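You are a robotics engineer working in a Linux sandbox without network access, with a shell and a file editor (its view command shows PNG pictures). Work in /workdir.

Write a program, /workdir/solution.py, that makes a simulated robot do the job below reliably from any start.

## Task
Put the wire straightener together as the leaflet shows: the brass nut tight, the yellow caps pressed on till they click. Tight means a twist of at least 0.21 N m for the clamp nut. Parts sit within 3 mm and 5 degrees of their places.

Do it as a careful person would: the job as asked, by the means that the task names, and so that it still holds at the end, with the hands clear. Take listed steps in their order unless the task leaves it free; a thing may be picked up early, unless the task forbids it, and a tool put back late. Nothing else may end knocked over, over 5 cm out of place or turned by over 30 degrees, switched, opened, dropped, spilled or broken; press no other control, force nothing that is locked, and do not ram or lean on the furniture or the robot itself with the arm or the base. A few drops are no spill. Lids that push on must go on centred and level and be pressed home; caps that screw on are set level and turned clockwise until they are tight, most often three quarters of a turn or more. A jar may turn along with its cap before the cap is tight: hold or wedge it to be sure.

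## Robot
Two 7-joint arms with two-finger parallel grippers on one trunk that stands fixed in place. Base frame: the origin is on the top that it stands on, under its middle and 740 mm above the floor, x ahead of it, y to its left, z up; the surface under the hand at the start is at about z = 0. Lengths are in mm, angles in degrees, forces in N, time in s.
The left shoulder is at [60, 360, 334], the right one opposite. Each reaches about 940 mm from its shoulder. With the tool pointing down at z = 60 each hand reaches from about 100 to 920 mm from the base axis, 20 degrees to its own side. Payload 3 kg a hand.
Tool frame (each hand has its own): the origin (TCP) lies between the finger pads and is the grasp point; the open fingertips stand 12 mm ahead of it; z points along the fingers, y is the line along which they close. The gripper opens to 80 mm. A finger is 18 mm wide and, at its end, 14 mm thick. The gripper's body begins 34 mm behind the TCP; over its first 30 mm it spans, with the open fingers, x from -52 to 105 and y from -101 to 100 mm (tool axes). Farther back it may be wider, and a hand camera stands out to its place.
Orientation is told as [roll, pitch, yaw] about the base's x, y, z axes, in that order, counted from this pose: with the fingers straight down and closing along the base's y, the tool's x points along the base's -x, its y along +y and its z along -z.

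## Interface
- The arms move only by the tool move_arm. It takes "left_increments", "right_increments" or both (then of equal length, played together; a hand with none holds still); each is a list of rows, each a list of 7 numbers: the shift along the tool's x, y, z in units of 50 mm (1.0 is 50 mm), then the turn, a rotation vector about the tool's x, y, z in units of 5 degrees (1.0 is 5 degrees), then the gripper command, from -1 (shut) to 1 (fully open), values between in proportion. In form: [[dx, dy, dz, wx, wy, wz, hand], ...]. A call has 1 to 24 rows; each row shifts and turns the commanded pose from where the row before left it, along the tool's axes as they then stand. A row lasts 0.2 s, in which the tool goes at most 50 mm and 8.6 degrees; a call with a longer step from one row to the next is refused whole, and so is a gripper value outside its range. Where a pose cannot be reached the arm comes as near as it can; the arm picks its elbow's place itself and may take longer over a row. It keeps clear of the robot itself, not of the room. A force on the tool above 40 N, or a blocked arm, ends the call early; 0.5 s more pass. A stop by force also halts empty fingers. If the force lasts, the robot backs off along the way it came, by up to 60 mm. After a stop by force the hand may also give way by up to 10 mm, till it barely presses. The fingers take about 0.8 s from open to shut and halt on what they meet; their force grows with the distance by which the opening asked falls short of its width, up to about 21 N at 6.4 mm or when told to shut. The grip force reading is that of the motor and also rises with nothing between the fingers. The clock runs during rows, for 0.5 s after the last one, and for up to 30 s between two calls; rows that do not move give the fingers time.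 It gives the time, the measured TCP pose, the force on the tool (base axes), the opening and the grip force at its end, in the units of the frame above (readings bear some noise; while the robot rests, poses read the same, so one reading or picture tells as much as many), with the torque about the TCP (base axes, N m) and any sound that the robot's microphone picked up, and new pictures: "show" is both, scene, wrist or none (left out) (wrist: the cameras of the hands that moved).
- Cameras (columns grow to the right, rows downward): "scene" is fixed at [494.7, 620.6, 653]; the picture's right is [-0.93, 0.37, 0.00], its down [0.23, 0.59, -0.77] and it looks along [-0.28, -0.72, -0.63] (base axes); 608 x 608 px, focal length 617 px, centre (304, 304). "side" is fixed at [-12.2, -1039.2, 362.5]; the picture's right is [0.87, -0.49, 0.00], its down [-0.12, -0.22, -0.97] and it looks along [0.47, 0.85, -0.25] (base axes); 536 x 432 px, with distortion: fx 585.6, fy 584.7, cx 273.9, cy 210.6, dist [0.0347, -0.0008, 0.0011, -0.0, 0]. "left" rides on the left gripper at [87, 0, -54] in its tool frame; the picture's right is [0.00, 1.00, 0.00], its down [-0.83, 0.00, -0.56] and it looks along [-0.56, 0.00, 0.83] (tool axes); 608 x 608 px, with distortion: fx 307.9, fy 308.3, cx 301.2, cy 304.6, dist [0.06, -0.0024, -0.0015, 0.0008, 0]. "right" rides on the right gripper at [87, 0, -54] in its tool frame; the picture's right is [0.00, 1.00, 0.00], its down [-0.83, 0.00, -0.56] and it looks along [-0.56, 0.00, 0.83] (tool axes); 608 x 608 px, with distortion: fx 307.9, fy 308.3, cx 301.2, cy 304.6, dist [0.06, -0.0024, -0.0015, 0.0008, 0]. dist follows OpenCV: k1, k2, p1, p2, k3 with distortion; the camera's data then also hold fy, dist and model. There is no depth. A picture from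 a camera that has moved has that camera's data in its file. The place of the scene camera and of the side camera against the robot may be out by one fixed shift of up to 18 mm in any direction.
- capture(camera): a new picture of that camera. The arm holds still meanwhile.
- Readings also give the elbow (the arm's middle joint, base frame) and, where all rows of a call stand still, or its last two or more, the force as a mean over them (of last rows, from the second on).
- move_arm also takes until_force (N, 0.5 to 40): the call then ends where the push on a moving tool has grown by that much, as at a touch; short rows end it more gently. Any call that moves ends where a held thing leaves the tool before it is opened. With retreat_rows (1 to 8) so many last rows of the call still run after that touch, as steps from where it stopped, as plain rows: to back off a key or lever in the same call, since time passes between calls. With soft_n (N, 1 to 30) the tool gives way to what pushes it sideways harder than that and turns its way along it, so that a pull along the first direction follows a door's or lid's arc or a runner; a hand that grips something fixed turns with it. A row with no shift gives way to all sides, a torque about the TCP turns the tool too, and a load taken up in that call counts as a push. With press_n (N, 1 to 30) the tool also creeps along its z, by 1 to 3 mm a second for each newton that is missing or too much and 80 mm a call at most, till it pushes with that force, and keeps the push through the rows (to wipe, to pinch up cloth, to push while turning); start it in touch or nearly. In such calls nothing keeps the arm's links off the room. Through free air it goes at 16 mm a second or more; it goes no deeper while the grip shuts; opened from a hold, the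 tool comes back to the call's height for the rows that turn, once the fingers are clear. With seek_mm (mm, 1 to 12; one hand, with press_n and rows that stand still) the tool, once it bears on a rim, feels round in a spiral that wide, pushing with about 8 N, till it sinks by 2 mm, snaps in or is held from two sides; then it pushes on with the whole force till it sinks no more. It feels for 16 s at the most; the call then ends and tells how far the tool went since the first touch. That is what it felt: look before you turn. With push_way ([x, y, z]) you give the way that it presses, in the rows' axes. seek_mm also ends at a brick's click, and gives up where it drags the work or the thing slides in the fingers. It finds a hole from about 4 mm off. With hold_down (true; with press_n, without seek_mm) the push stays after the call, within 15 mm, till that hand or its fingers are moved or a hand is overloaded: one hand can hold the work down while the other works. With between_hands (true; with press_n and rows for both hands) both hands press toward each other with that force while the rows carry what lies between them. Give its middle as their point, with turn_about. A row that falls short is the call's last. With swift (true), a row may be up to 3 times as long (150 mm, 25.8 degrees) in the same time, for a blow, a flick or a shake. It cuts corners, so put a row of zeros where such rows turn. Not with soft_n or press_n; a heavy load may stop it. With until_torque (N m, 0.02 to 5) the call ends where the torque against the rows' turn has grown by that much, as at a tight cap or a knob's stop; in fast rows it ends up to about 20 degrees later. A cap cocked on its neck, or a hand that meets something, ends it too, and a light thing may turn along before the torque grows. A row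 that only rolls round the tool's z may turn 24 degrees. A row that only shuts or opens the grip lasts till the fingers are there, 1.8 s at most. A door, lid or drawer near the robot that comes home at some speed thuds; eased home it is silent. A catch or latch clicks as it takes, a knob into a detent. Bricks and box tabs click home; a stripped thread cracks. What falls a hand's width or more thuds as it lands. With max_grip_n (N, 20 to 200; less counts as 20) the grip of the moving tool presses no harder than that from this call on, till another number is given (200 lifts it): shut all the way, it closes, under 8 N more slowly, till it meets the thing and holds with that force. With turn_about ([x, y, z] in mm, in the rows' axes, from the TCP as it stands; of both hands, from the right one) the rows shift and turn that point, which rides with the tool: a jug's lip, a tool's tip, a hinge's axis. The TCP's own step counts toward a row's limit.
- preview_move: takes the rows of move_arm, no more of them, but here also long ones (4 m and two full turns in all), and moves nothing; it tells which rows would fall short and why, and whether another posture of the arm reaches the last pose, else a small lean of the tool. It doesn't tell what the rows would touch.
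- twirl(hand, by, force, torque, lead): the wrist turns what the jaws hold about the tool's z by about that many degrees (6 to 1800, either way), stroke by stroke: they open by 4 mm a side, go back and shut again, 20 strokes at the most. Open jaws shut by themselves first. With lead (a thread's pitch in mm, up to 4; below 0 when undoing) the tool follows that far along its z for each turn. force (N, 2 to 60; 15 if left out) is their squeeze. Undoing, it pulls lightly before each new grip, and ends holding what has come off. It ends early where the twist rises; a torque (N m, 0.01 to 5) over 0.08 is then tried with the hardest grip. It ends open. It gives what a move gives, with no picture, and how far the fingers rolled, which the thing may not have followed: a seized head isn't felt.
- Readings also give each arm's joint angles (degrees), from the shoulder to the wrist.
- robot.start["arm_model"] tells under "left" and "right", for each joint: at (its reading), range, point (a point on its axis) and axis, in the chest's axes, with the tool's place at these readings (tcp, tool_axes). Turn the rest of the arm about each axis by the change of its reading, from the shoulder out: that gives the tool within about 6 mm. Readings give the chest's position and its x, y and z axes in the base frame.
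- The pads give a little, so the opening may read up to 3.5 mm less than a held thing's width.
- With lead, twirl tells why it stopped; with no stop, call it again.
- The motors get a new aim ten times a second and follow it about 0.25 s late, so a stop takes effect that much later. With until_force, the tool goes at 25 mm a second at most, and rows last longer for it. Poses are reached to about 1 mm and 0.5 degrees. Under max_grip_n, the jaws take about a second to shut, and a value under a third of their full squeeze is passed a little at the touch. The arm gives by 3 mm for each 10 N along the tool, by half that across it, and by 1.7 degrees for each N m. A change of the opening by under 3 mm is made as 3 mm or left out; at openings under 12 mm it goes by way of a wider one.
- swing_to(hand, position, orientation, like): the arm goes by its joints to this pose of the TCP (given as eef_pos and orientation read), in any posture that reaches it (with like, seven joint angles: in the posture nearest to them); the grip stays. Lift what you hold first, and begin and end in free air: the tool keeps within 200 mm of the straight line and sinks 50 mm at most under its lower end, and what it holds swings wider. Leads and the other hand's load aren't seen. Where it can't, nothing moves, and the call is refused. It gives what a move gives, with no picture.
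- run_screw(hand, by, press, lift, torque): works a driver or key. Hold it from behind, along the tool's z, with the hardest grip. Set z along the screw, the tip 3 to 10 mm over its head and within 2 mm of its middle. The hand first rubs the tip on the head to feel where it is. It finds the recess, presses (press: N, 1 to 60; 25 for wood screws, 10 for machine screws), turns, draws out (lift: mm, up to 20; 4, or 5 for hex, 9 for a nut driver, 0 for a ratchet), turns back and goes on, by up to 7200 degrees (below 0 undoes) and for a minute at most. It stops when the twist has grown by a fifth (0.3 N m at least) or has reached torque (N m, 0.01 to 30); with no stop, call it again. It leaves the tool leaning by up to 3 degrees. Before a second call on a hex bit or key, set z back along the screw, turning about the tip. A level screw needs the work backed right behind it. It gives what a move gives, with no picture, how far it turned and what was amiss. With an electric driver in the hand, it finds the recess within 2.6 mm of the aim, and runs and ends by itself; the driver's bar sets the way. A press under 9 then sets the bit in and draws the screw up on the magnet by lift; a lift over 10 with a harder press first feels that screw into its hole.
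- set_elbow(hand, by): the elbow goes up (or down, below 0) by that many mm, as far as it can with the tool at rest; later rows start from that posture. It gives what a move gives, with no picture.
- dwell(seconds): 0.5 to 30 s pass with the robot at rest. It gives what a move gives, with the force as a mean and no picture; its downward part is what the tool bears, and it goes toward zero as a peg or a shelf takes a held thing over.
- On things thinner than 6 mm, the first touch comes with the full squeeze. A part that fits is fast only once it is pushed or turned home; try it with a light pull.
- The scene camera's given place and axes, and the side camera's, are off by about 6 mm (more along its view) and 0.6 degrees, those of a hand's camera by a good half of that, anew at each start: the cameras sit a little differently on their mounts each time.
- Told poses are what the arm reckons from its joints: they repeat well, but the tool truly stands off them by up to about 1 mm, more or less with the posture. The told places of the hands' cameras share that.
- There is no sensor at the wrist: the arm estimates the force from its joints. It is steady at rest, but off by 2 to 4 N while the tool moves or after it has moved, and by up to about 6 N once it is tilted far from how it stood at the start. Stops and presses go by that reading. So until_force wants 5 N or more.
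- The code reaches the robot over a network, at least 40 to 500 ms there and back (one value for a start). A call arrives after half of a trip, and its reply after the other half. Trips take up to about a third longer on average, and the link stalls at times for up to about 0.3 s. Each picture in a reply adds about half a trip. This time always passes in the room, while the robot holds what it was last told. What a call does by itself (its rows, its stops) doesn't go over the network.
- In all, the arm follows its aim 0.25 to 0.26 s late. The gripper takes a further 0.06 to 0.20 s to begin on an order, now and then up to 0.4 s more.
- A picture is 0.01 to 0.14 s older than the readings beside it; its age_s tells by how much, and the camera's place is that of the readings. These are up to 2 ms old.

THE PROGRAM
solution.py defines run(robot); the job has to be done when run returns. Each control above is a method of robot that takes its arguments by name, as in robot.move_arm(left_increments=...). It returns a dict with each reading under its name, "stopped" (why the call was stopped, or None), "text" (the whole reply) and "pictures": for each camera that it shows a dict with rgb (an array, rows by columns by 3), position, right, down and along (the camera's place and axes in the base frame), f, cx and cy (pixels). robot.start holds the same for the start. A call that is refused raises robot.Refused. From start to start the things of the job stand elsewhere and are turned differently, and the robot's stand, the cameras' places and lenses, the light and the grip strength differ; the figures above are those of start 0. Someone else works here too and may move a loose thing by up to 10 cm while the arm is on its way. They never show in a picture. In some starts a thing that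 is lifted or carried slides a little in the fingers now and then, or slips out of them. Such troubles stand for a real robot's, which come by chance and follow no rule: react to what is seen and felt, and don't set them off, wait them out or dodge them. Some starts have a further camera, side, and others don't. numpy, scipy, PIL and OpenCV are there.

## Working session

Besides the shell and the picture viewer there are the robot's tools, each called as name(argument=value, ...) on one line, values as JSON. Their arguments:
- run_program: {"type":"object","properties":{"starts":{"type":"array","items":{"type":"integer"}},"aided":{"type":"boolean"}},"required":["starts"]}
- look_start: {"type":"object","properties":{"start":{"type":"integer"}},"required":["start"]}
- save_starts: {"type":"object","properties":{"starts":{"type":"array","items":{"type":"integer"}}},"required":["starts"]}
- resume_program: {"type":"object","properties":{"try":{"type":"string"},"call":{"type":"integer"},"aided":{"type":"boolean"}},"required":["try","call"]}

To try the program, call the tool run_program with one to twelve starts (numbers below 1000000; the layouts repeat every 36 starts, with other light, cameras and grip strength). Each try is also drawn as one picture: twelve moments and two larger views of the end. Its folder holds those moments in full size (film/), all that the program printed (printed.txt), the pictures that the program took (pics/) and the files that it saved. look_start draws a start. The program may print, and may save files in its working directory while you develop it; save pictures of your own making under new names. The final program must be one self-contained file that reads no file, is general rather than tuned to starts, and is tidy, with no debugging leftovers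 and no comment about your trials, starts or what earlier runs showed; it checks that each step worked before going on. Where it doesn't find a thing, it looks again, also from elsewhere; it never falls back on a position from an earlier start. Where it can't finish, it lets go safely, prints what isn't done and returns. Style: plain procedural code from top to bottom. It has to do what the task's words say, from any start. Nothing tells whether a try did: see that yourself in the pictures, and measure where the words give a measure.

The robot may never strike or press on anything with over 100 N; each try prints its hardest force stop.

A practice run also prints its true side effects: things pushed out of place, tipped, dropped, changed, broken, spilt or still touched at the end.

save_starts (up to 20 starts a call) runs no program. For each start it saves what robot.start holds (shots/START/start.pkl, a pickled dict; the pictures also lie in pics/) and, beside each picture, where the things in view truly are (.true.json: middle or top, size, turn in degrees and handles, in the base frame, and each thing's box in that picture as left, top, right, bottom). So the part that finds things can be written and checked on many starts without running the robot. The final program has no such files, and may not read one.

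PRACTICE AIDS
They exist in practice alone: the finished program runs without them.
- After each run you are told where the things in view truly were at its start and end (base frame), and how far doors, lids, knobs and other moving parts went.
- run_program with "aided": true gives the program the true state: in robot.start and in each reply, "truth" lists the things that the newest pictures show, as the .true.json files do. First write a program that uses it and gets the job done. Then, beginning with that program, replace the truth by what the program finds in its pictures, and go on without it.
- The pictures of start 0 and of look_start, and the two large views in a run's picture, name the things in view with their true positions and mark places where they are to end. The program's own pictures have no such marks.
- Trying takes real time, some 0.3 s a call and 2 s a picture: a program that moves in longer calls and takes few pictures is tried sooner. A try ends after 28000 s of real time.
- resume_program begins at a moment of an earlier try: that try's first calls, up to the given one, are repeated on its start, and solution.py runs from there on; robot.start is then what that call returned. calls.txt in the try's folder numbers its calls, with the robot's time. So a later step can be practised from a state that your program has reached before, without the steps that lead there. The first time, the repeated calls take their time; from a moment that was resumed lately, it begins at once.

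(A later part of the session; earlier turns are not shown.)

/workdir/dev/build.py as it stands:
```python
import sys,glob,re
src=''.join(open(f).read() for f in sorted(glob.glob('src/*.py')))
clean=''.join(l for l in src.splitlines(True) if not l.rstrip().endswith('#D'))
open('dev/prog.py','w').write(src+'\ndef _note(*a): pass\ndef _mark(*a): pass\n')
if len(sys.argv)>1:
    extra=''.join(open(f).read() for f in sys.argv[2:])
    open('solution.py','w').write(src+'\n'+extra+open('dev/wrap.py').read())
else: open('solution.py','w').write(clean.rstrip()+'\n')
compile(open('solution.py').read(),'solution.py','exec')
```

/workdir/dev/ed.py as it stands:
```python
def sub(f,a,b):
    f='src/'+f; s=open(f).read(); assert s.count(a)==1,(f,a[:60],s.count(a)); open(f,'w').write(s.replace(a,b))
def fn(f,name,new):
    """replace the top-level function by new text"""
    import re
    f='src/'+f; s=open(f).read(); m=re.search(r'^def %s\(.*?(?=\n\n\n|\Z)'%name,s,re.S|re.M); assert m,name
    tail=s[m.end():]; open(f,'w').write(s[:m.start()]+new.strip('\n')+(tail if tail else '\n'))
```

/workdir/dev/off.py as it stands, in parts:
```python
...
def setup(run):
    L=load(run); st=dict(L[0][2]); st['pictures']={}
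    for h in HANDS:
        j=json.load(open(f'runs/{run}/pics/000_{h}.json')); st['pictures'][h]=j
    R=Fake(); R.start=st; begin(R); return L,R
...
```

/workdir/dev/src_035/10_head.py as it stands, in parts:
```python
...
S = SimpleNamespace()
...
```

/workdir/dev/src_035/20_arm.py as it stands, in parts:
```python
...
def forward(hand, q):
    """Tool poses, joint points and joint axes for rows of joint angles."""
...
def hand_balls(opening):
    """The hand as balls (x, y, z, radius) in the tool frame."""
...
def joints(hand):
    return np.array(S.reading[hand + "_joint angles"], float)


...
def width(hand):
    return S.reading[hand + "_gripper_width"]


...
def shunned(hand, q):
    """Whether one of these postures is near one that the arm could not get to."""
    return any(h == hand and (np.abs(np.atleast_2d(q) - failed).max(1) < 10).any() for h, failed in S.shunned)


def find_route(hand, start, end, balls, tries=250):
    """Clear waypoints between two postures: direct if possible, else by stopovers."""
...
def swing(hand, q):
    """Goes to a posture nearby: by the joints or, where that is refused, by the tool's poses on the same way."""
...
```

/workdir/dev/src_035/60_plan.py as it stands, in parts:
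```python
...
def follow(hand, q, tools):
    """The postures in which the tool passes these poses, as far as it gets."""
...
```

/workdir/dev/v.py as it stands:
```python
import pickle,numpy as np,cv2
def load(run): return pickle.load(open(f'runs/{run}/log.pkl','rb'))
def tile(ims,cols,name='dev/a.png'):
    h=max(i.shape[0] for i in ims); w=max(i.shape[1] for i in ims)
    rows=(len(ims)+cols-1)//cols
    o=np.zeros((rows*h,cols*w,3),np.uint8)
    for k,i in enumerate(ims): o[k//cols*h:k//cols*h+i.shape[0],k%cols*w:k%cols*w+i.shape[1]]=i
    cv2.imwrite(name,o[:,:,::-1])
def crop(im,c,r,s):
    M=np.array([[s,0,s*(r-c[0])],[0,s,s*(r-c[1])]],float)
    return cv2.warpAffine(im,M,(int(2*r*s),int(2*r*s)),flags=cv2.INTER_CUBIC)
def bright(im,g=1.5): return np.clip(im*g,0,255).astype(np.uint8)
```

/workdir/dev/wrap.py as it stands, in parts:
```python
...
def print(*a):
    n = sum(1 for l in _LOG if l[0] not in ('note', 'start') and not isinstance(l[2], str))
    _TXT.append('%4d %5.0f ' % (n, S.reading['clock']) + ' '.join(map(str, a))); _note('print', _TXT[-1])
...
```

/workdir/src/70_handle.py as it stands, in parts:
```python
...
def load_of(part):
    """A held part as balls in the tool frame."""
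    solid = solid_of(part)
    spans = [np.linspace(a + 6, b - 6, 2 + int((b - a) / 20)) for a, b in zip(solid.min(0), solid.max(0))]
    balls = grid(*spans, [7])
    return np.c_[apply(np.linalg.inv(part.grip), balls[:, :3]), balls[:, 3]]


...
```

```bash
cd /workdir; cat dev/off.py; cat > dev/t36.py <<'E'
import sys,glob,os; sys.path.insert(0,'dev')
from off import *
for d in sorted(glob.glob('runs/%s_start*'%sys.argv[1])):
    if not os.path.exists(d+'/log.pkl'): continue
    run=os.path.basename(d); L,R=setup(run); n=0; prev=None; ref=0; tot=0
    for name,kw,r in L[1:]:
        if name=='note': continue
        if name=='swing_to' and prev is not None:
            h=kw['hand']; q0=np.array(prev[h+'_joint angles']); q1=np.array(kw['like']); tot+=1
            T=forward(h,np.linspace(q0,q1,10))[0]
            if isinstance(r,str):
                print(run,n,'REF',h[0],q0.round().astype(int),q1.round().astype(int),T[0,:3,3].round(),T[-1,:3,3].round(),r[8:50])
            else:
                dt=r['clock']-prev['clock']; dq=np.abs(q1-q0).max(); e=np.abs(np.array(r[h+'_joint angles'])-q1).max()
                if dt>4.2 or r['stopped'] or e>6: print(run,n+1,'LONG %.1f'%dt,'err %.0f'%e,h[0],q0.round().astype(int),q1.round().astype(int),T[0,:3,3].round(),T[-1,:3,3].round(),(r['stopped'] or '')[:70])
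        if isinstance(r,str): continue
        n+=1
        if 'left_eef_pos' in r: prev=r
        elif prev is not None and 'clock' in r: prev={**prev,'clock':r['clock']}
    print(run,'swings',tot)
E
OMP_NUM_THREADS=1 python3 dev/t36.py 035 | cut -c1-220
```

```text
import sys; sys.path.insert(0,'dev')
import pickle, glob, json, time
from v import *
from prog import *
import prog
np.set_printoptions(precision=2,suppress=True,linewidth=170)
class Fake:
    pass
def unpng(p):
    q=dict(p); q['rgb']=cv2.imdecode(p['png'],1); return q
def setup(run):
    L=load(run); st=dict(L[0][2]); st['pictures']={}
    for h in HANDS:
        j=json.load(open(f'runs/{run}/pics/000_{h}.json')); st['pictures'][h]=j
    R=Fake(); R.start=st; begin(R); return L,R
def views(run):
    L,R=setup(run); out=[]; notes=[]
    for i,(name,kw,r) in enumerate(L[1:],1):
        if name=='note': notes.append(kw); continue
        if name=='capture':
            h=kw['camera']
            if h not in HANDS: continue
            R.capture=lambda camera,r=r:{'pictures':{camera:unpng(r['pictures'][camera])}}
            v=look(h); v.i=i; v.reading=S.reading; v.notes=notes; notes=[]; out.append(v)
        elif isinstance(r,dict) and 'left_eef_pos' in r: S.reading=r
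    return out
def truth(run):
    n=int(run.split('start')[1])%36
    return pickle.load(open('dev/lay.pkl','rb'))[n]
def img(v,mask=False):
    im=np.clip(v.rgb,0,255).astype(np.uint8).copy()
    if mask:
        c,_=cv2.findContours(v.hidden,cv2.RETR_LIST,cv2.CHAIN_APPROX_NONE); cv2.drawContours(im,c,-1,(255,0,0),1)
    return im
def draw(v,items,s=1,box=None,mask=False,reach=2):
    im=img(v,mask); U=[]
    if s!=1: im=cv2.resize(im,None,fx=s,fy=s,interpolation=cv2.INTER_CUBIC)
    for shape,pose in items:
        if isinstance(shape,str): shape=SHAPES[shape]
        P,N,E=find_edges(v,shape,pose,reach); u=project(v,apply(pose,P)); U.append(u)
        ok=np.abs(((u-E)*N).sum(1))<1
        for z,o in zip((u+.5)*s,ok): cv2.circle(im,(int(z[0]),int(z[1])),0 if s<3 else 1,(0,255,0) if o else (255,0,255),-1)
    if box:
        c=np.vstack(U).mean(0) if len(np.vstack(U)) else np.array([304,304]); x,y=np.clip(c-box,0,608-2*box).astype(int)*s; im=im[y:y+2*box*s,x:x+2*box*s]
    return im
NAME={'roller slide':'slide','grooved roller':'roller','wire guide':'guide','clamp nut':'nut','stud cap':'cap'}
def tparts(run):
    return [SimpleNamespace(kind=NAME[t['name']],pose=frame(t['centre'][0],t['centre'][1],0,t['yaw']+90*(NAME[t['name']]=='slide'))) for t in truth(run)['things'] if t['name'] in NAME]
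def tleaf(run):
    t=[t for t in truth(run)['things'] if t['name']=='leaflet'][0]
    return frame(*t['centre'][:2],0,t['yaw']+90)@frame(-96.5)
def xyy(p): return None if p is None else np.r_[p[:3,3],yaw_of(p)].round(1)
def state(run,label):
    m=[l[1] for l in load(run) if l[0]=='note' and l[1][0]=='state' and l[1][1]==label][0]
    d=pickle.loads(m[3]); vars(S).update(d); return m[2]
def rviews(run,parent,label):
    """views of a resumed run"""
    L,R=setup('013_start0'); state(parent,label); L=load(run); out=[]
    for i,(name,kw,r) in enumerate(L[1:],1):
        if name=='capture' and kw['camera'] in HANDS:
            R.capture=lambda camera,r=r:{'pictures':{camera:unpng(r['pictures'][camera])}}
            v=look(kw['camera']); v.i=i; v.reading=S.reading; out.append(v)
        elif isinstance(r,dict) and 'left_eef_pos' in r: S.reading=r
    return out
def view_at(run,calls):
    """views of the capture calls with these numbers (as in dbg.txt)"""
    L,R=setup(run); n=0; out={}
    for name,kw,r in L[1:]:
        if name=='note':
            if kw[0]=='state': vars(S).update({k:v for k,v in pickle.loads(kw[3]).items() if k!='reading'})
            continue
        if isinstance(r,str): continue
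        n+=1
        if name=='capture':
            if n in calls and kw['camera'] in HANDS:
                R.capture=lambda camera,r=r:{'pictures':{camera:unpng(r['pictures'][camera])}}
                v=look(kw['camera']); v.reading=S.reading; v.mount=dict(S.mount); v.plate=S.plate; v.fitted=list(S.fitted); v.loose=list(S.loose); out[n]=v
        elif 'left_eef_pos' in r: S.reading=r
        if n>=max(calls): break
    return [out[c] for c in calls]
def use(v): S.reading=v.reading; S.mount=v.mount; S.plate=v.plate; S.fitted=v.fitted; S.loose=v.loose
def rview_all(run,parent):
    """all views of a resumed run, numbered as in dbg.txt, with the state of the parent's survey"""
    L,R=setup(parent); state(parent,'step0'); S.wariness=2
    for p in S.loose: p.lie=UPRIGHT
    n=0; out={}
    for name,kw,r in load(run)[1:]:
        if name=='note' or isinstance(r,str): continue
        n+=1
        if name=='capture' and kw['camera'] in HANDS:
            R.capture=lambda camera,r=r:{'pictures':{camera:unpng(r['pictures'][camera])}}
            v=look(kw['camera']); v.reading=S.reading; out[n]=v
        elif 'left_eef_pos' in r: S.reading=r
    return out
035_start53 36 LONG 4.2 err 5 r [ 61   2  -3 142   0  36  36] [ 50   1  -2 133   5  56  32] [306.  44. 176.] [371.  -6. 219.] 
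035_start53 37 LONG 1.7 err 11 r [ 55   1  -8 133   5  56  31] [ 38   0  -2 124   9  76  27] [370.  -6. 219.] [411. -66. 278.] 
035_start53 38 LONG 1.7 err 16 r [ 49   0 -12 124   9  76  27] [ 27  -1  -2 115  14  97  23] [411. -66. 277.] [ 430. -130.  350.] 
035_start53 67 LONG 4.2 err 4 l [ 49 -10   2 157   1  33  35] [ 42  -7   1 143   5  54  31] [307.  54. 176.] [362.  70. 219.] 
035_start53 68 LONG 1.7 err 7 l [ 45  -7  -3 143   5  54  32] [ 34  -4   0 129   9  75  27] [363.  70. 219.] [403.  95. 278.] 
035_start53 69 LONG 1.8 err 10 l [ 41  -4  -7 129   9  75  27] [ 27  -1  -2 115  14  97  23] [404.  95. 278.] [430. 130. 350.] 
035_start53 74 LONG 4.1 err 10 l [-10  -8   0 123  -6  98 -10] [ 10   2   0 124  -4  76  13] [430. 451. 350.] [512. 295. 263.] 
035_start53 124 LONG 8.7 err 6 r [  53   16    4  140   -3   24 -121] [ 42   1   3 134  -2  45 -96] [326.  50.  89.] [422.  -3. 231.] 
035_start53 228 LONG 1.7 err 7 l [ -3  -7  -4 139   0  47 -58] [ -8  -6   1 139   0  47 -84] [529. 413. 251.] [531. 415. 250.] 
035_start53 229 LONG 1.8 err 8 l [ -1  -6  -5 139  -1  47 -84] [  -8   -6    1  138    0   47 -110] [530. 415. 250.] [533. 419. 250.] 
035_start53 230 LONG 1.8 err 8 l [   0   -6   -7  138   -1   47 -110] [  -7   -5    0  138    0   47 -136] [534. 418. 250.] [536. 422. 250.] 
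035_start53 258 LONG 1.7 err 11 l [  8  -2  -6 148   0  40 -23] [ -8   4   0 145   0  31 -46] [480. 344. 163.] [514. 420. 150.] 
035_start53 261 LONG 1.7 err 6 l [  4   4 -11 146   1  31 -24] [ -1   4  -5 145   1  31   0] [515. 415. 150.] [515. 410. 150.] 
035_start53 262 LONG 1.7 err 10 l [  6   4 -12 146   1  31  -1] [ -3   4  -3 145   0  31  23] [515. 410. 150.] [516. 405. 150.] 
035_start53 307 LONG 1.7 err 7 l [ 37   0   7 132   0  48  23] [ 45   0   0 131   0  48  46] [429.   3. 250.] [425.  -1. 250.] 
035_start53 313 LONG 1.8 err 7 l [ 35   2   9 129   0  49 -58] [ 41   2   2 128   0  49 -84] [442.  -1. 249.] [446.  -1. 250.] 
035_start53 314 LONG 1.8 err 9 l [ 34   3   9 128   0  49 -84] [  42    3    1  128    0   49 -110] [446.  -0. 250.] [450.  -0. 250.] 
035_start53 315 LONG 1.8 err 11 l [  33    3   10  128   -1   50 -110] [  42    3    0  127    0   49 -136] [450.  -1. 249.] [455.  -0. 250.] 
035_start53 327 LONG 1.7 err 10 l [ 44   5   6 142  -1  32  24] [ 56   0   0 150   0  31   0] [362.  -6. 154.] [303.  -2. 155.] 
035_start53 448 LONG 4.8 err 4 r [ 54   8   2 153  -1  18  -3] [ 43  -5   2 144  -1  41  -7] [291. -13.  91.] [388. -39. 216.] 
035_start53 531 LONG 1.9 err 8 r [ -38   -9   34  142  105   24 -120] [ -49    1   42  149  131    2 -144] [ 592. -396.  287.] [ 465. -468.  155.] 
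035_start53 swings 275
035_start60 37 LONG 1.3 err 7 r [ 45  -7  -3 143   4  54  32] [ 34  -4  -1 129   9  75  27] [363. -72. 219.] [403. -97. 278.] 
035_start60 38 LONG 1.3 err 10 r [ 41  -4  -7 129   9  75  28] [ 27  -1  -2 115  14  97  23] [404. -97. 277.] [ 430. -130.  350.] 
035_start60 68 LONG 1.3 err 9 l [ 52   1  -5 133   5  56  31] [ 37   0  -1 124   9  76  27] [372.   7. 219.] [412.  66. 278.] 
035_start60 69 LONG 1.3 err 13 l [ 46   0 -10 124   9  76  27] [ 27  -1  -2 115  14  97  23] [412.  66. 278.] [430. 130. 350.] 
035_start60 113 LONG 2.1 err 16 r [-44   2  52 158  87  -1 -69] [-22   0  38 158  65   6 -57] [ 444. -393.  122.] [ 471. -311.  135.] 
035_start60 153 LONG 1.4 err 11 r [ 75   3 -25 148  14  31  39] [ 62  -3 -13 147   9  36  11] [339. -15. 145.] [340. -18. 179.] 
035_start60 185 LONG 1.3 err 8 r [ 53   7   5 131   0  58   0] [ 62  -3   0 148   0  42 -24] [313.  37. 188.] [257.   1. 170.] 
035_start60 232 LONG 1.2 err 4 r [ 44  16   2 149  -2  14 -60] [ 44  15   1 145  -1  20 -42] [360. -50.  56.] [381. -35.  78.] stopped (right hand): the force on the tool passed its limit at 48 N (
035_start60 233 LONG 1.3 err 16 r [ 44  15   2 149  -2  16 -46] [ 44  17   1 141  -1  23 -16] [359. -44.  64.] [400. -21.  82.] stopped (right hand): the force on the tool passed its limit at 42 N (
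035_start60 235 LONG 1.8 err 12 r [ 47  16   0 146  -1  19 -32] [ 43  18   0 133   0  29 -17] [363. -31.  65.] [440.  -0. 103.] stopped (right hand): the held thing left the tool; the commanded pose
035_start60 251 LONG 1.4 err 6 r [ 50  -8  -4 141  -1  47 -58] [ 45  -7   1 140   0  47 -84] [382. -25. 251.] [386. -24. 250.] 
035_start60 270 LONG 1.5 err 9 r [ 51   8   5 128   0  58   0] [ 61  -2   0 147   0  43 -24] [330.  42. 191.] [266.   6. 172.] 
035_start60 281 LONG 1.3 err 7 r [ 54  -5  -3 156  -1  29 -23] [ 45  -2   0 153   0  29 -46] [314. -52. 151.] [359. -66. 150.] 
035_start60 319 LONG 1.3 err 9 r [  44   16    2  149   -2   14 -109] [ 44  17   1 144  -1  19 -83] [359. -49.  56.] [387. -32.  69.] stopped (right hand): the force on the tool passed its limit at 47 N (
035_start60 320 LONG 1.2 err 10 r [ 41  16   3 148  -4  16 -92] [ 41  10   2 145  -1  26 -71] [364. -52.  56.] [400. -50. 108.] stopped (right hand): the force on the tool passed its limit at 45 N (
035_start60 363 LONG 1.3 err 7 r [ 39  -2   7 152   0  29   0] [ 46  -2   1 152   0  29  23] [351. -56. 150.] [348. -52. 150.] 
035_start60 364 LONG 1.3 err 9 r [ 39  -2   8 152   0  29  23] [ 48  -2   0 152   0  29  46] [348. -53. 150.] [344. -48. 150.] 
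035_start60 370 LONG 1.4 err 6 r [ 37   0   9 150   0  30 -58] [ 43   1   3 150   0  30 -84] [361. -48. 150.] [365. -47. 150.] 
035_start60 371 LONG 1.4 err 8 r [ 37   1   9 149   0  30 -84] [  44    1    1  149    0   30 -110] [365. -48. 150.] [369. -48. 150.] 
035_start60 372 LONG 1.4 err 10 r [  36    1    9  149    0   30 -110] [  45    1    0  148    0   30 -136] [370. -48. 150.] [374. -48. 150.] 
035_start60 386 LONG 8.6 err 3 r [ 47  24   0 113   0  72  46] [ 35   1   0 114   0  85  24] [397.   6. 136.] [457. -83. 335.] 
035_start60 408 LONG 1.3 err 8 l [ 46  -3   8 135   0  48   0] [ 53  -3   1 135   0  48  23] [352. -39. 249.] [348. -43. 250.] 
035_start60 409 LONG 1.3 err 10 l [ 45  -3   9 135   0  48  23] [ 55  -3   0 135   0  48  46] [348. -43. 249.] [344. -46. 250.] 
035_start60 415 LONG 1.4 err 7 l [ 44  -1   9 132   1  48 -58] [ 50   0   3 132   0  48 -84] [360. -49. 250.] [364. -50. 250.] 
035_start60 416 LONG 1.4 err 8 l [ 44   0   9 132   1  49 -84] [  51    0    1  131    0   48 -110] [365. -50. 251.] [369. -50. 250.] 
035_start60 417 LONG 1.4 err 10 l [  43    0   10  132    0   48 -110] [  53    1    0  131    0   49 -136] [369. -50. 250.] [373. -50. 250.] 
035_start60 476 LONG 1.4 err 6 l [ 50  10   4 136  -1  35  10] [ 53   3   0 135   0  41 -19] [362. -48. 154.] [363. -43. 202.] 
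035_start60 477 LONG 1.4 err 6 l [ 47   4   6 135   0  41 -18] [ 53  -3   0 135   0  48 -46] [363. -43. 202.] [361. -33. 250.] 
035_start60 481 LONG 1.3 err 9 l [ 45  -3   9 135   0  48   0] [ 53  -3   2 135   0  48  23] [352. -40. 251.] [348. -43. 250.] 
035_start60 482 LONG 1.3 err 11 l [ 44  -3  10 135   0  48  23] [ 55  -3   0 135   0  48  46] [348. -43. 250.] [343. -46. 250.] 
035_start60 488 LONG 1.3 err 7 l [ 44  -1  10 133   0  48 -58] [ 50   0   3 132   0  48 -84] [359. -49. 250.] [365. -49. 250.] 
035_start60 489 LONG 1.4 err 9 l [ 43   0  10 132   0  48 -84] [  51    0    2  131    0   49 -110] [365. -50. 250.] [369. -50. 250.] 
035_start60 490 LONG 1.4 err 11 l [  43    0   10  131    0   48 -110] [  53    1    0  131    0   49 -136] [368. -50. 250.] [373. -50. 250.] 
035_start60 613 LONG 9.4 err 3 l [56 36 -1 94  1 80 45] [ 41   9  -1 101   1  90  24] [ 388. -107.  135.] [467.  19. 355.] 
035_start60 661 LONG 1.3 err 9 r [ 51   6   5 133   0  56   0] [ 61  -4   0 149   0  42 -24] [318.  25. 188.] [260.  -4. 169.] 
035_start60 672 LONG 1.3 err 7 r [ 54  -4  -3 156  -1  29 -23] [ 45  -2   0 153   0  29 -46] [315. -49. 151.] [359. -65. 150.] 
035_start60 707 LONG 1.2 err 13 r [ 44  16   2 150  -1  14 -28] [ 44  18   1 141  -1  21   0] [359. -51.  54.] [400. -24.  75.] stopped (right hand): the force on the tool passed its limit at 46 N (
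035_start60 743 LONG 1.3 err 9 r [ 51   8   5 129   0  58   0] [ 61  -3  -1 147   0  43 -24] [330.  39. 191.] [265.   3. 171.] 
035_start60 781 LONG 7.6 err 3 r [ 47  24   0 114   0  72  46] [ 34   1   0 114   0  85  24] [396.   4. 135.] [456. -84. 334.] 
035_start60 786 LONG 1.6 err 7 l [ 25 -24   0 122   0  82 -29] [ 39  -3   0 129   0  55 -38] [446. 182. 480.] [457.  36. 292.] 
035_start60 792 LONG 1.0 err 23 l [ 52  24   1 135  -1  22 -46] [ 43  19   0 133   0  28 -17] [362. -50.  57.] [440.   0.  99.] stopped (left hand): the force on the tool passed its limit at 45 N (t
035_start60 794 LONG 1.6 err 10 l [ 53  23   0 135  -1  22 -39] [ 43  19   0 133   0  28 -47] [362. -47.  58.] [440.   0.  99.] stopped (left hand): the force on the tool passed its limit at 40 N (t
035_start60 795 LONG 1.9 err 4 l [ 53  23   0 135  -2  22 -39] [ 54  21  -1 132   0  28 -24] [361. -46.  58.] [380. -58.  85.] stopped (left hand): the force on the tool passed its limit at 40 N (t
035_start60 796 LONG 1.2 err 9 l [ 56  22  -2 133   0  26 -27] [ 52  21  -1 133   0  27  -4] [361. -53.  69.] [388. -37.  79.] stopped (left hand): the force on the tool passed its limit at 51 N (t
035_start60 797 LONG 1.2 err 18 l [ 55  22  -1 134   1  27 -12] [ 49  20   0 133   0  27  16] [360. -49.  70.] [401. -27.  84.] stopped (left hand): the force on the tool passed its limit at 50 N (t
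035_start60 798 LONG 1.7 err 20 l [ 53  22   1 134   1  26  -3] [ 48   8  -3 137   2  37 -27] [361. -49.  73.] [414.  10. 159.] stopped (left hand): the held thing left the tool; the commanded pose 
035_start60 808 LONG 1.3 err 7 l [ 45  -3   7 135   0  48   0] [ 51  -3   1 135   0  48  23] [367. -28. 250.] [363. -32. 250.] 
035_start60 809 LONG 1.3 err 9 l [ 44  -3   8 135   0  48  23] [ 53  -3   0 135   0  48  46] [364. -32. 250.] [359. -35. 250.] 
035_start60 816 LONG 1.4 err 7 l [ 43   0   8 132   0  48 -84] [  50    0    1  131    0   48 -110] [379. -37. 250.] [384. -38. 250.] 
035_start60 817 LONG 1.3 err 8 l [  43    0    8  132    0   48 -110] [  50    1    0  131    0   49 -136] [384. -37. 250.] [388. -38. 250.] 
035_start60 869 LONG 1.2 err 8 l [ 53  22   1 135   0  23  46] [ 54  14  -1 141   1  26  29] [357. -49.  66.] [355. -23. 103.] stopped (left hand): the held thing left the tool; the commanded pose 
< truncated lines 168-202 >
...  55 -42] [ 292. -114.   90.] [430. -15. 291.] 
035_start64 267 LONG 1.3 err 7 r [ 58   9   3 151  -1  20  24] [ 46   4   0 159   0  17  46] [266.  14.  93.] [327. -83.  92.] 
035_start64 497 LONG 1.3 err 9 l [  34   10    3  145   -1   25 -149] [  50    1    0  159    0   20 -130] [429.  81. 109.] [308.  68. 108.] 
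035_start64 swings 197
035_start65 40 LONG 1.6 err 9 r [ 48   8  -1 117   7  70  30] [ 27  -1  -2 115  14  97  23] [396.  35. 254.] [ 430. -130.  350.] 
035_start65 62 LONG 1.7 err 6 l [ 33  -6   4 151   1  60   8] [ 38  -6   0 151   1  60  36] [323. 161. 164.] [318. 155. 165.] 
035_start65 66 LONG 4.4 err 1 l [ 38 -23   1 166   1  48  36] [ 32 -12  -1 141   7  72  29] [287. 178. 175.] [365. 145. 258.] 
035_start65 76 LONG 1.7 err 8 r [ 42 -12  -1 141   0  50 -10] [ 58   5   0 154   0  21  -5] [400. -57. 274.] [280. -10. 106.] 
035_start65 154 LONG 4.7 err 6 r [ 69  21   1 132   0  27  10] [ 49  -1   1 126   0  55   0] [242. 135.  91.] [400.  42. 292.] 
035_start65 212 LONG 1.4 err 13 l [-126   13  135  164  152  -22  -50] [-154   14  154  164  154  -23  -66] [277. 371. 136.] [274. 410. 148.] 
035_start65 213 LONG 1.4 err 13 l [-141   17  144  166  144  -25  -54] [-154   12  144  164  154  -23  -84] [273. 410. 149.] [256. 440. 139.] 
035_start65 214 LONG 1.5 err 8 l [-141   15  134  165  145  -25  -73] [-135   10  117  163  156  -21  -91] [256. 440. 138.] [243. 448. 119.] 
035_start65 238 LONG 8.3 err 0 l [   5   17   46  147  148  -24 -101] [  6   5  36 140 118   3 -85] [277. 168.  90.] [463.  78. 185.] 
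035_start65 444 LONG 1.7 err 7 l [ 51   1   4 166   0  14  56] [ 52   2 -11 165 -27   8  53] [260.  81.  88.] [318. 103.  94.] 
035_start65 446 LONG 1.6 err 7 l [ 51   3 -24 164 -51   2  49] [ 54   4 -40 163 -80  -4  48] [356. 140.  98.] [369. 191.  99.] 
035_start65 459 LONG 1.7 err 15 l [ 22   3 -36 161 -71 -18  40] [ 11   2 -20 162 -40 -17  40] [460. 322. 148.] [505. 341. 168.] 
035_start65 460 LONG 1.9 err 32 l [ 26   2 -36 161 -45 -17  44] [ -1   0  -4 162 -11 -16  39] [505. 341. 169.] [524. 375. 182.] 
035_start65 461 LONG 2.3 err 45 l [ 31   0 -36 162 -10 -16  39] [-13  -1  12 163  19 -15  39] [524. 375. 182.] [515. 411. 185.] 
035_start65 462 LONG 2.6 err 57 l [ 32  -1 -31 162  25 -15  34] [-25   1  28 162  47 -16  39] [514. 411. 185.] [486. 438. 167.] 
035_start65 463 LONG 3.2 err 20 l [ 32   1 -29 162  46 -16  40] [-37   2  44 162  75 -17  39] [486. 438. 167.] [437. 447. 144.] 
035_start65 swings 199
035_start66 38 LONG 1.3 err 7 r [ 38  -8  -4 133   9  76  27] [ 27  -1  -2 115  14  97  23] [ 383. -106.  283.] [ 430. -130.  350.] 
035_start66 68 LONG 1.2 err 10 l [ 58   3  -6 131   5  57  31] [ 40   1  -1 123   9  77  27] [347. -29. 220.] [403.  47. 278.] 
035_start66 69 LONG 1.5 err 16 l [ 50   1 -11 123  10  77  27] [ 27  -1  -2 115  14  97  23] [403.  48. 279.] [430. 130. 350.] 
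035_start66 75 LONG 2.2 err 11 l [-10  -8   0 123  -6  98 -10] [ 12  -2   0 126  -4  81 -11] [430. 450. 349.] [482. 282. 280.] 
035_start66 87 LONG 1.6 err 9 l [ 31   8   0 149   0  23 -61] [  6   4   0 156   0  21 -84] [437. 132. 107.] [461. 316. 106.] 
035_start66 95 LONG 1.3 err 7 l [ 16   1  -8 156   2  23 -66] [  9  -5   0 156   0  28 -46] [458. 303. 120.] [454. 296. 150.] 
035_start66 210 LONG 1.5 err 6 r [ 63  16   3 140  -2  25 -30] [ 61   3   0 161   0  16 -59] [258.  86.  95.] [241. -36.  92.] 
035_start66 343 REF l [ 69  36   2 103  -2  41 -47] [ 75  49   0  79   0  51 -75] [ 268. -261.   97.] [ 253. -346.   94.] it found no way there; nothing moved
035_start66 421 LONG 1.4 err 7 l [ 67   4  -4 155   1  21  33] [ 60   2   0 157   0  20  60] [248.  -4. 108.] [259.  19. 108.] 
035_start66 swings 167
035_start67 37 LONG 1.6 err 9 r [ 52   1  -5 134   5  56  31] [ 37   0  -1 124   9  76  27] [370.  -8. 220.] [411. -67. 278.] 
035_start67 38 LONG 1.6 err 13 r [ 46   0 -10 124   9  76  28] [ 27  -1  -2 115  14  97  23] [411. -66. 278.] [ 430. -130.  350.] 
035_start67 68 LONG 1.6 err 7 l [ 46  -7  -3 143   4  55  32] [ 34  -4  -1 129   9  76  27] [364.  70. 220.] [404.  96. 278.] 
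035_start67 69 LONG 1.6 err 10 l [ 41  -4  -8 129   9  75  27] [ 27  -1  -2 115  14  97  23] [404.  96. 277.] [430. 130. 350.] 
035_start67 71 LONG 5.0 err 3 l [ 37  -1 -12 115  14  96  23] [ 13  -4  -5 119   4  97   7] [430. 129. 351.] [460. 293. 348.] 
035_start67 74 LONG 5.1 err 13 l [-10  -8   0 123  -6  98 -10] [ 18  -1   0 130  -4  74 -25] [430. 450. 349.] [472. 237. 253.] 
035_start67 199 LONG 4.3 err 7 r [ 60  21   4 132  -3  27 -55] [ 43  -1   3 126  -2  55 -43] [291. 114.  90.] [429.  15. 291.] 
035_start67 244 LONG 1.9 err 8 l [-19   5  36 156  87  -4 -62] [ -4   3  29 157  66   3 -36] [456. 328. 119.] [461. 248. 125.] 
035_start67 245 LONG 1.7 err 18 l [-12   3  37 157  65   3 -35] [ 12   1  19 158  44   9  -9] [461. 248. 125.] [433. 172. 127.] 
035_start67 246 LONG 2.0 err 29 l [ -5   2  37 158  42   9  -8] [ 29  -1  10 159  22  16  18] [433. 172. 128.] [382. 116. 126.] 
035_start67 247 LONG 2.4 err 9 l [ -1   0  39 159  23  16  18] [ 45  -2   1 160   0  22  45] [382. 116. 126.] [326.  88. 122.] 
035_start67 311 LONG 1.7 err 7 r [ 19 -22   1 120   0  83 -15] [ 30  -1   0 125   0  56 -10] [ 467. -211.  485.] [520. -93. 297.] 
035_start67 353 LONG 5.3 err 3 r [ 52  13   2 146  -2  19  -4] [ 42  -1   2 138  -2  42  -8] [327.  19.  89.] [419. -23. 224.] 
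035_start67 swings 167
035_start68 16 LONG 1.6 err 6 r [ 45  -7   3 127   1  79 -70] [ 55   2   0 129   0  71 -98] [347. -37. 313.] [314.  -0. 235.] 
035_start68 38 LONG 1.5 err 10 r [ 43  -7  -5 132   9  75  28] [ 27  -1  -2 115  14  97  23] [368. -79. 280.] [ 430. -130.  350.] 
035_start68 55 LONG 1.5 err 8 l [ 60  -3   6 149   1  34 -74] [ 67  -4   0 150   0  34 -46] [232. -41. 176.] [228. -36. 176.] 
035_start68 67 LONG 3.4 err 6 l [ 70  -4   0 151   0  34  36] [ 55  -3  -1 139   5  55  31] [210. -41. 175.] [308.  -6. 218.] 
035_start68 68 LONG 1.5 err 13 l [ 62  -3  -7 139   4  55  32] [ 41  -2  -1 127   9  76  27] [308.  -6. 219.] [382.  54. 277.] 
035_start68 69 LONG 1.7 err 19 l [ 54  -2 -14 127   9  76  28] [ 27  -1  -2 115  14  97  23] [383.  53. 277.] [430. 130. 350.] 
035_start68 286 LONG 1.6 err 7 r [ 49   4   6 126  -1  50 -84] [  54    5    0  125    0   50 -110] [371.  82. 251.] [375.  83. 250.] 
035_start68 287 LONG 1.5 err 9 r [  47    5    8  125   -1   50 -110] [  54    5    0  125    0   50 -136] [374.  83. 249.] [379.  83. 250.] 
035_start68 327 LONG 1.6 err 6 r [ 49   4   6 139   0  38   5] [ 54  -1   0 139   0  42 -21] [345.  37. 183.] [345.  32. 217.] 
035_start68 331 LONG 1.5 err 6 r [ 47  -6   7 138   1  48 -24] [ 52  -6   3 138   0  47   0] [339.  28. 250.] [335.  31. 250.] 
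035_start68 485 LONG 1.5 err 12 r [-17   3  28 159  74  -5 -72] [  4  -1  20 162  49   1 -46] [ 455. -378.  123.] [ 449. -255.  133.] 
035_start68 501 LONG 1.6 err 8 r [ 66   5   4 157  -1  17  -4] [ 46   4  10 158  19  12 -23] [191.  13.  94.] [297. -30. 107.] 
035_start68 502 LONG 1.7 err 17 r [ 53   4   3 158  21  13 -25] [ 26   2  16 160  38   7 -42] [297. -31. 107.] [ 389. -119.  119.] 
035_start68 503 LONG 2.0 err 28 r [ 43   2  -1 159  41   8 -44] [  5   0  21 161  58   3 -61] [ 390. -119.  120.] [ 442. -242.  128.] 
035_start68 517 LONG 1.5 err 12 r [ -6   4  30 162  76  -4 -76] [ 16   2  19 165  50   2 -51] [ 416. -303.   99.] [ 389. -199.  102.] 
035_start68 518 LONG 1.9 err 26 r [  4   2  30 165  48   2 -49] [ 38  -1  10 167  25   8 -26] [ 388. -199.  101.] [ 318. -119.   99.] 
035_start68 531 LONG 6.2 err 1 r [ 56  -3   3 170   2  13  -3] [ 45 -13   2 156   2  37  -7] [226. -84.  91.] [328. -72. 198.] 
035_start68 538 REF l [ 64   4   7 132   4  34 -20] [ 83  21   8 137   5   8 -20] [ 239. -165.  234.] [  48. -182.   94.] it found no way there; nothing moved
035_start68 607 LONG 1.6 err 8 l [ -5  -7  51 159  32  25 -10] [ 21   3  34 148  21  27  18] [344.  91. 140.] [311. -18. 152.] 
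035_start68 swings 304
035_start69 34 LONG 5.5 err 0 r [ -3 -48   0 138  -1  96 -14] [ 12 -29   0 128  -1  91 -42] [ 330. -380.  479.] [ 418. -291.  451.] 
035_start69 56 LONG 6.0 err 5 r [ 60   3  -2 141   0  36  36] [ 49   2  -2 132   5  56  32] [314.  48. 177.] [376.  -5. 220.] 
035_start69 57 LONG 1.4 err 9 r [ 53   2  -6 133   5  56  32] [ 38   0  -2 124   9  76  27] [376.  -5. 220.] [414. -66. 278.] 
035_start69 58 LONG 1.6 err 14 r [ 47   0 -11 124   9  76  27] [ 27  -1  -2 115  14  97  23] [414. -66. 278.] [ 430. -130.  350.] 
035_start69 87 LONG 6.4 err 5 l [ 53 -10  -2 157  -1  33  37] [ 44  -7  -2 143   4  54  32] [307.  54. 176.] [363.  71. 219.] 
035_start69 88 LONG 1.5 err 9 l [ 49  -7  -7 143   4  54  32] [ 35  -4  -2 129   9  75  28] [364.  71. 219.] [404.  97. 277.] 
035_start69 89 LONG 1.6 err 13 l [ 45  -4 -11 129   8  75  28] [ 27  -1  -2 115  14  97  23] [404.  97. 278.] [430. 130. 350.] 
035_start69 94 LONG 5.2 err 1 l [-11  -8   0 123  -6  98 -10] [  9   6   0 116  -4  79  14] [430. 449. 350.] [543. 290. 276.] 
035_start69 109 LONG 1.6 err 7 l [  46    9    3  147   -1   24 -102] [  49    5    0  155    0   21 -131] [352.  19. 108.] [327.  50. 106.] 
035_start69 274 LONG 1.5 err 9 l [ -42   13   45  153  128  -17 -114] [-26  11  36 153 107 -11 -88] [364. 425.  87.] [417. 394.  89.] 
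035_start69 409 LONG 1.8 err 11 l [ 44   5   2 159  -1  16   1] [ 21   3   1 160  -1  17  10] [327.  83.  89.] [409. 218.  96.] 
035_start69 410 LONG 2.0 err 22 l [ 32   3 -10 160   1  17   9] [ -3   0   1 162   0  18  20] [409. 219.  96.] [428. 372. 102.] 
035_start69 swings 185
035_start70 37 LONG 1.4 err 8 r [ 48  -7  -5 143   4  54  32] [ 35  -4  -1 129   9  76  27] [362. -69. 218.] [404. -95. 277.] 
035_start70 38 LONG 1.3 err 12 r [ 43  -4  -9 129   9  75  28] [ 27  -1  -2 115  14  97  23] [403. -95. 278.] [ 430. -130.  350.] 
035_start70 68 LONG 1.3 err 9 l [ 53   1  -6 133   5  56  32] [ 38   0  -1 124   9  76  27] [373.   8. 220.] [412.  67. 278.] 
035_start70 69 LONG 1.5 err 14 l [ 47   0 -11 124   9  76  27] [ 27  -1  -2 115  14  97  23] [412.  67. 278.] [430. 130. 350.] 
035_start70 263 LONG 11.3 err 1 l [ 71   3  -2 146   1  61  46] [ 51 -13  -1 135   1  77  24] [181.  39. 135.] [313.  62. 298.] 
035_start70 287 LONG 1.4 err 6 r [ 66  -8   2 160   1  28 -24] [ 69  -8  -1 161   0  28   0] [201. -11. 149.] [195. -10. 150.] 
035_start70 289 LONG 1.4 err 7 r [ 67  -8   3 160   1  28  23] [ 70  -8   0 161   0  28  47] [190.  -7. 150.] [186.  -6. 150.] 
035_start70 352 REF l [-124   25  105  166  -56   40   32] [-121   20   97  170  -58   23   33] [358. 414. 110.] [352. 393.  92.] it found no way there; nothing moved
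035_start70 362 LONG 1.4 err 7 l [-19  -3  34 166  18  16  -3] [  6   2  23 159  12  18  16] [394. 288. 100.] [400. 178. 103.] stopped (left hand): the held thing left the tool; the commanded pose 
035_start70 407 LONG 1.5 err 8 l [ 20 -19   2  98   1 100 -16] [ 32   5   1  89   0  86 -12] [457. 200. 602.] [553.  44. 494.] 
035_start70 484 LONG 1.5 err 11 r [ 16   6  -1 156  -1  18  -3] [ -5   3   0 160   0  17  -5] [ 443. -252.   93.] [ 434. -396.   94.] 
035_start70 491 LONG 2.2 err 8 r [  6   3 -11 160   1  18  -6] [ 26   3  -6 159   1  18  -3] [ 433. -395.   94.] [ 417. -228.   94.] 
035_start70 505 LONG 2.1 err 8 r [ 42   5   4 159   0  16   0] [ 40   2 -17 162  -5  16   3] [327. -82.  89.] [ 400. -215.   97.] 
035_start70 506 LONG 1.4 err 18 r [ 31   2  -8 162  -6  15   4] [ 37  -2 -37 165 -11  15   6] [ 400. -214.   97.] [ 411. -350.  100.] 
035_start70 514 LONG 2.5 err 10 r [ 36  -6 -59 169 -18  14   9] [ 44   2 -30 159  -9  18 -15] [ 370. -461.   95.] [ 436. -265.  106.] 
035_start70 swings 260
035_start71 37 LONG 1.5 err 9 r [ 52   2  -5 132   5  56  31] [ 37   1  -1 124   9  77  27] [375.  -1. 221.] [414. -64. 278.] 
035_start71 38 LONG 1.5 err 13 r [ 46   1 -10 124   9  76  27] [ 27  -1  -2 115  14  97  23] [414. -64. 278.] [ 430. -130.  350.] 
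035_start71 68 LONG 1.5 err 8 l [ 48  -7  -6 143   4  54  32] [ 35  -4  -1 129   9  76  27] [365.  71. 219.] [405.  97. 278.] 
035_start71 69 LONG 1.4 err 12 l [ 44  -4 -10 129   8  75  28] [ 27  -1  -2 115  14  97  23] [405.  96. 278.] [430. 130. 350.] 
035_start71 74 LONG 4.2 err 2 l [-11  -8   1 123  -6  98 -10] [ 15   8   1 114  -4  80  -5] [430. 450. 350.] [543. 239. 280.] 
035_start71 155 LONG 1.8 err 8 r [ 24 -19   0 101   0  98 -14] [37  8  0 87  0 85 -8] [ 458. -186.  585.] [539.   4. 479.] 
035_start71 208 LONG 1.9 err 1 r [68 52  0 75  0 54 11] [64 39 -1 98  1 43 26] [343. 327.  95.] [362. 240.  96.] stopped (right hand): the held thing left the tool; the commanded pose
035_start71 339 REF l [ 69   8  -1 152   0  19  -8] [ 88  17   0 137   0  26 -17] [223. -30.  94.] [  78. -143.   94.] it found no way there; nothing moved
035_start71 swings 164
035_start72 68 LONG 2.4 err 12 l [ 49   4  -6 124   7  67  29] [ 27  -1  -2 115  14  97  23] [403.  15. 249.] [430. 130. 350.] 
035_start72 73 LONG 4.1 err 9 l [-12  -8   1 123  -6  98 -10] [  6   4   1 113  -4  88   3] [430. 449. 350.] [535. 319. 317.] 
035_start72 142 LONG 4.4 err 1 r [ 59   6 -17 157   5  17  47] [ 47  -6 -13 146   4  40  30] [ 360. -101.   90.] [ 423. -104.  209.] 
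035_start72 179 LONG 1.7 err 3 l [ 18  12   1 147  -1  21 -25] [ 42  19   0 135   0  26 -39] [481. 211.  92.] [435.  12.  93.] stopped (left hand): the held thing left the tool; the commanded pose 
035_start72 190 LONG 1.4 err 7 l [ 35  -3   5 135   0  48  23] [ 41  -3   0 135   0  48  46] [436.  42. 250.] [433.  38. 250.] 
035_start72 307 LONG 1.4 err 8 r [ 55   7   2 154   0  19  20] [ 41   0   0 165   0  15  41] [283. -18.  93.] [ 326. -132.   92.] 
035_start72 446 LONG 1.5 err 13 r [-44  -9  33 143 106  24 -99] [ -62   -1   44  150  133    3 -119] [ 572. -472.  282.] [ 428. -535.  152.] 
035_start72 457 LONG 2.3 err 11 r [-22   5  32 161  80  -2 -70] [ -1   3  22 163  52   4 -47] [ 420. -382.   97.] [ 427. -283.  100.] 
035_start72 459 LONG 1.6 err 17 r [ 17   2  13 164  25   9 -25] [ 41   0   0 165   0  15  -4] [ 390. -193.   98.] [ 326. -132.   94.] 
035_start72 489 REF r [ 94  14 -92 160  12  58 -18] [ 82 -11 -72 162  -9  57   5] [ 303. -382.  104.] [ 287. -296.  108.] it found no way there; nothing moved
035_start72 491 REF r [ 120   16 -101  161   21   59  -20] [ 70 -35 -52 164 -28  56  26] [ 287. -297.  108.] [ 325. -231.  186.] it found no way there; nothing moved
035_start72 493 REF r [ 148   44 -118  162   44   66  -30] [ 63 -21 -35 162 -19  43   3] [ 326. -232.  186.] [ 352. -184.  184.] it found no way there; nothing moved
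035_start72 495 REF r [ 152   38 -114  159   43   53  -42] [ 55  -8 -17 159  -9  31 -19] [ 352. -185.  184.] [ 354. -126.  151.] it found no way there; nothing moved
035_start72 498 LONG 2.5 err 55 r [ 151   23 -105  157   36   37  -52] [ 48   5   0 157   0  18 -42] [ 355. -126.  151.] [326. -68.  94.] stopped (right hand): the force on the tool passed its limit at 48 N (
035_start72 630 LONG 1.6 err 6 r [ 48  22   3 108   9  62 -20] [ 54  10   0 118   0  52 -46] [407. 107. 190.] [400. 105. 250.] 
035_start72 swings 286
```

```bash
cd /workdir; python3 - <<'E'
import sys; sys.path.insert(0,'dev')
from ed import *
fn('20_arm.py','travel','''def follow(hand, route, balls):
    """Goes along a route, by a new way where the arm has drifted into another posture; returns where it got stuck."""
    for waypoint in route:
        drifted = np.abs(joints(hand) - waypoint).max() > 45
        if drifted: print('    drifted', joints(hand).round(), waypoint.round()) #D
        legs = find_route(hand, joints(hand), waypoint, balls) if drifted else [waypoint]
        if legs is None or not all(swing(hand, leg) for leg in legs):
            return waypoint
    return None


def travel(hand, q):
    """Takes the arm, with what it holds, to a posture by a clear route."""
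    balls = np.vstack([hand_balls(width(hand))] + [load_of(part) for part in S.held if part.hand == hand])
    for _ in range(3):
        if np.abs(joints(hand) - q).max() < 1:
            return True
        route = find_route(hand, joints(hand), q, balls)
        failed = q if route is None else follow(hand, route, balls)
        if failed is None or not all(map(holding, S.held)):
            return failed is None
        print('    way barred', route is None, failed.round()) #D
        S.shunned.append((hand, failed))
        if shunned(hand, q):
            break
    return False
''')
E
python3 dev/build.py dbg; python3 - <<'E'
import sys; sys.path.insert(0,'dev')
from off import *
setup('035_start72')
T=forward('right',np.linspace([151,23,-105,157,36,37,-52],[48,5,0,157,0,18,-42],8))[0]
print(T[:,:3,3].round())
E
grep -h -B1 "not as thought" runs/03[45]_start*/dbg.txt | cut -c1-110 | grep -v '^--' | head -50; for k in roller cap nut slide guide; do echo $k $(grep -h "relocate $k (0, 0)" runs/03[45]_start*/dbg.txt | awk '{print $7}' | sort -n | awk '{a[NR]=$1} END{print NR, a[1],a[2],a[3],a[5],a[8],a[int(NR*.05)+1],a[int(NR*.2)],a[int(NR*.5)]}'); done
```

```text
[[ 354. -124.  152.]
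 [ 350. -139.  117.]
 [ 340. -146.   89.]
 [ 330. -142.   71.]
 [ 322. -130.   62.]
 [ 318. -111.   64.]
 [ 319.  -89.   76.]
 [ 324.  -67.   95.]]
 326   683     relocate cap (0, 0) 1.0 [-1.1  0.2  0.1  0. ]
 328   687     not as thought cap (0, 0)
 183   506     relocate roller (0, 0) 0.31 [-1.3  1.5 -0.1  0. ]
 183   506     not as thought roller (0, 0)
 358   833     relocate roller (0, 0) 0.42 [ 0.6  0.6 -0.   0. ]
 358   833     not as thought roller (0, 0)
 441   989     relocate roller (0, 0) 0.39 [0.2 0.1 0.1 0. ]
 441   989     not as thought roller (0, 0)
 542  1184     relocate roller (0, 0) 0.36 [0.3 0.9 0.  0. ]
 542  1184     not as thought roller (0, 0)
 636  1375     relocate roller (0, 0) 0.39 [ 0.1  0.4 -0.   0. ]
 636  1375     not as thought roller (0, 0)
 469   820     relocate cap (0, 0) 1.0 [ 0.1 -1.9 -0.   0. ]
 471   824     not as thought cap (0, 0)
 246   669     relocate roller (0, 0) 0.0 [0. 0. 0. 0.]
 246   669     not as thought roller (0, 0)
 245   497   plan roller (0, 0) left 46 [556. 234.   0.] lean 0 w 40 64 z 14 
 250   505     not as thought roller (0, 0)
 251   506   plan roller (0, 0) left 193 [592. 224.   0.] lean 14 w 40 64 z 16 [443.   5.]
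 255   515     not as thought roller (0, 0)
 153   449   plan roller (0, 0) left 19 [225. -88.   0.] lean 0 w 40 64 z 14 
 159   459     not as thought roller (0, 0)
 213   525     relocate roller (0, 0) 0.37 [-0.5  0.7 -0.1  0. ]
 213   525     not as thought roller (0, 0)
 164   423   plan roller (0, 0) right 23 [250. 156.   0.] lean 0 w 40 64 z 14 
 172   437     not as thought roller (0, 0)
 173   438   plan roller (0, 0) right 18 [208. 132.   0.] lean 0 w 40 64 z 14 
 175   441     not as thought roller (0, 0)
 182   453     relocate roller (0, 0) 0.39 [-0.1  0.3  0.   0. ]
 182   453     not as thought roller (0, 0)
roller 279 0.0 0.31 0.36 0.39 0.42 0.66 0.89 0.96
cap 254 0.71 0.75 0.8 0.84 0.88 0.93 0.99 1.0
nut 54 0.5 0.52 0.54 0.57 0.59 0.54 0.6 0.73
slide 54 0.54 0.56 0.61 0.64 0.68 0.61 0.69 0.83
guide 118 0.71 0.73 0.74 0.82 0.84 0.82 0.9 0.97
```

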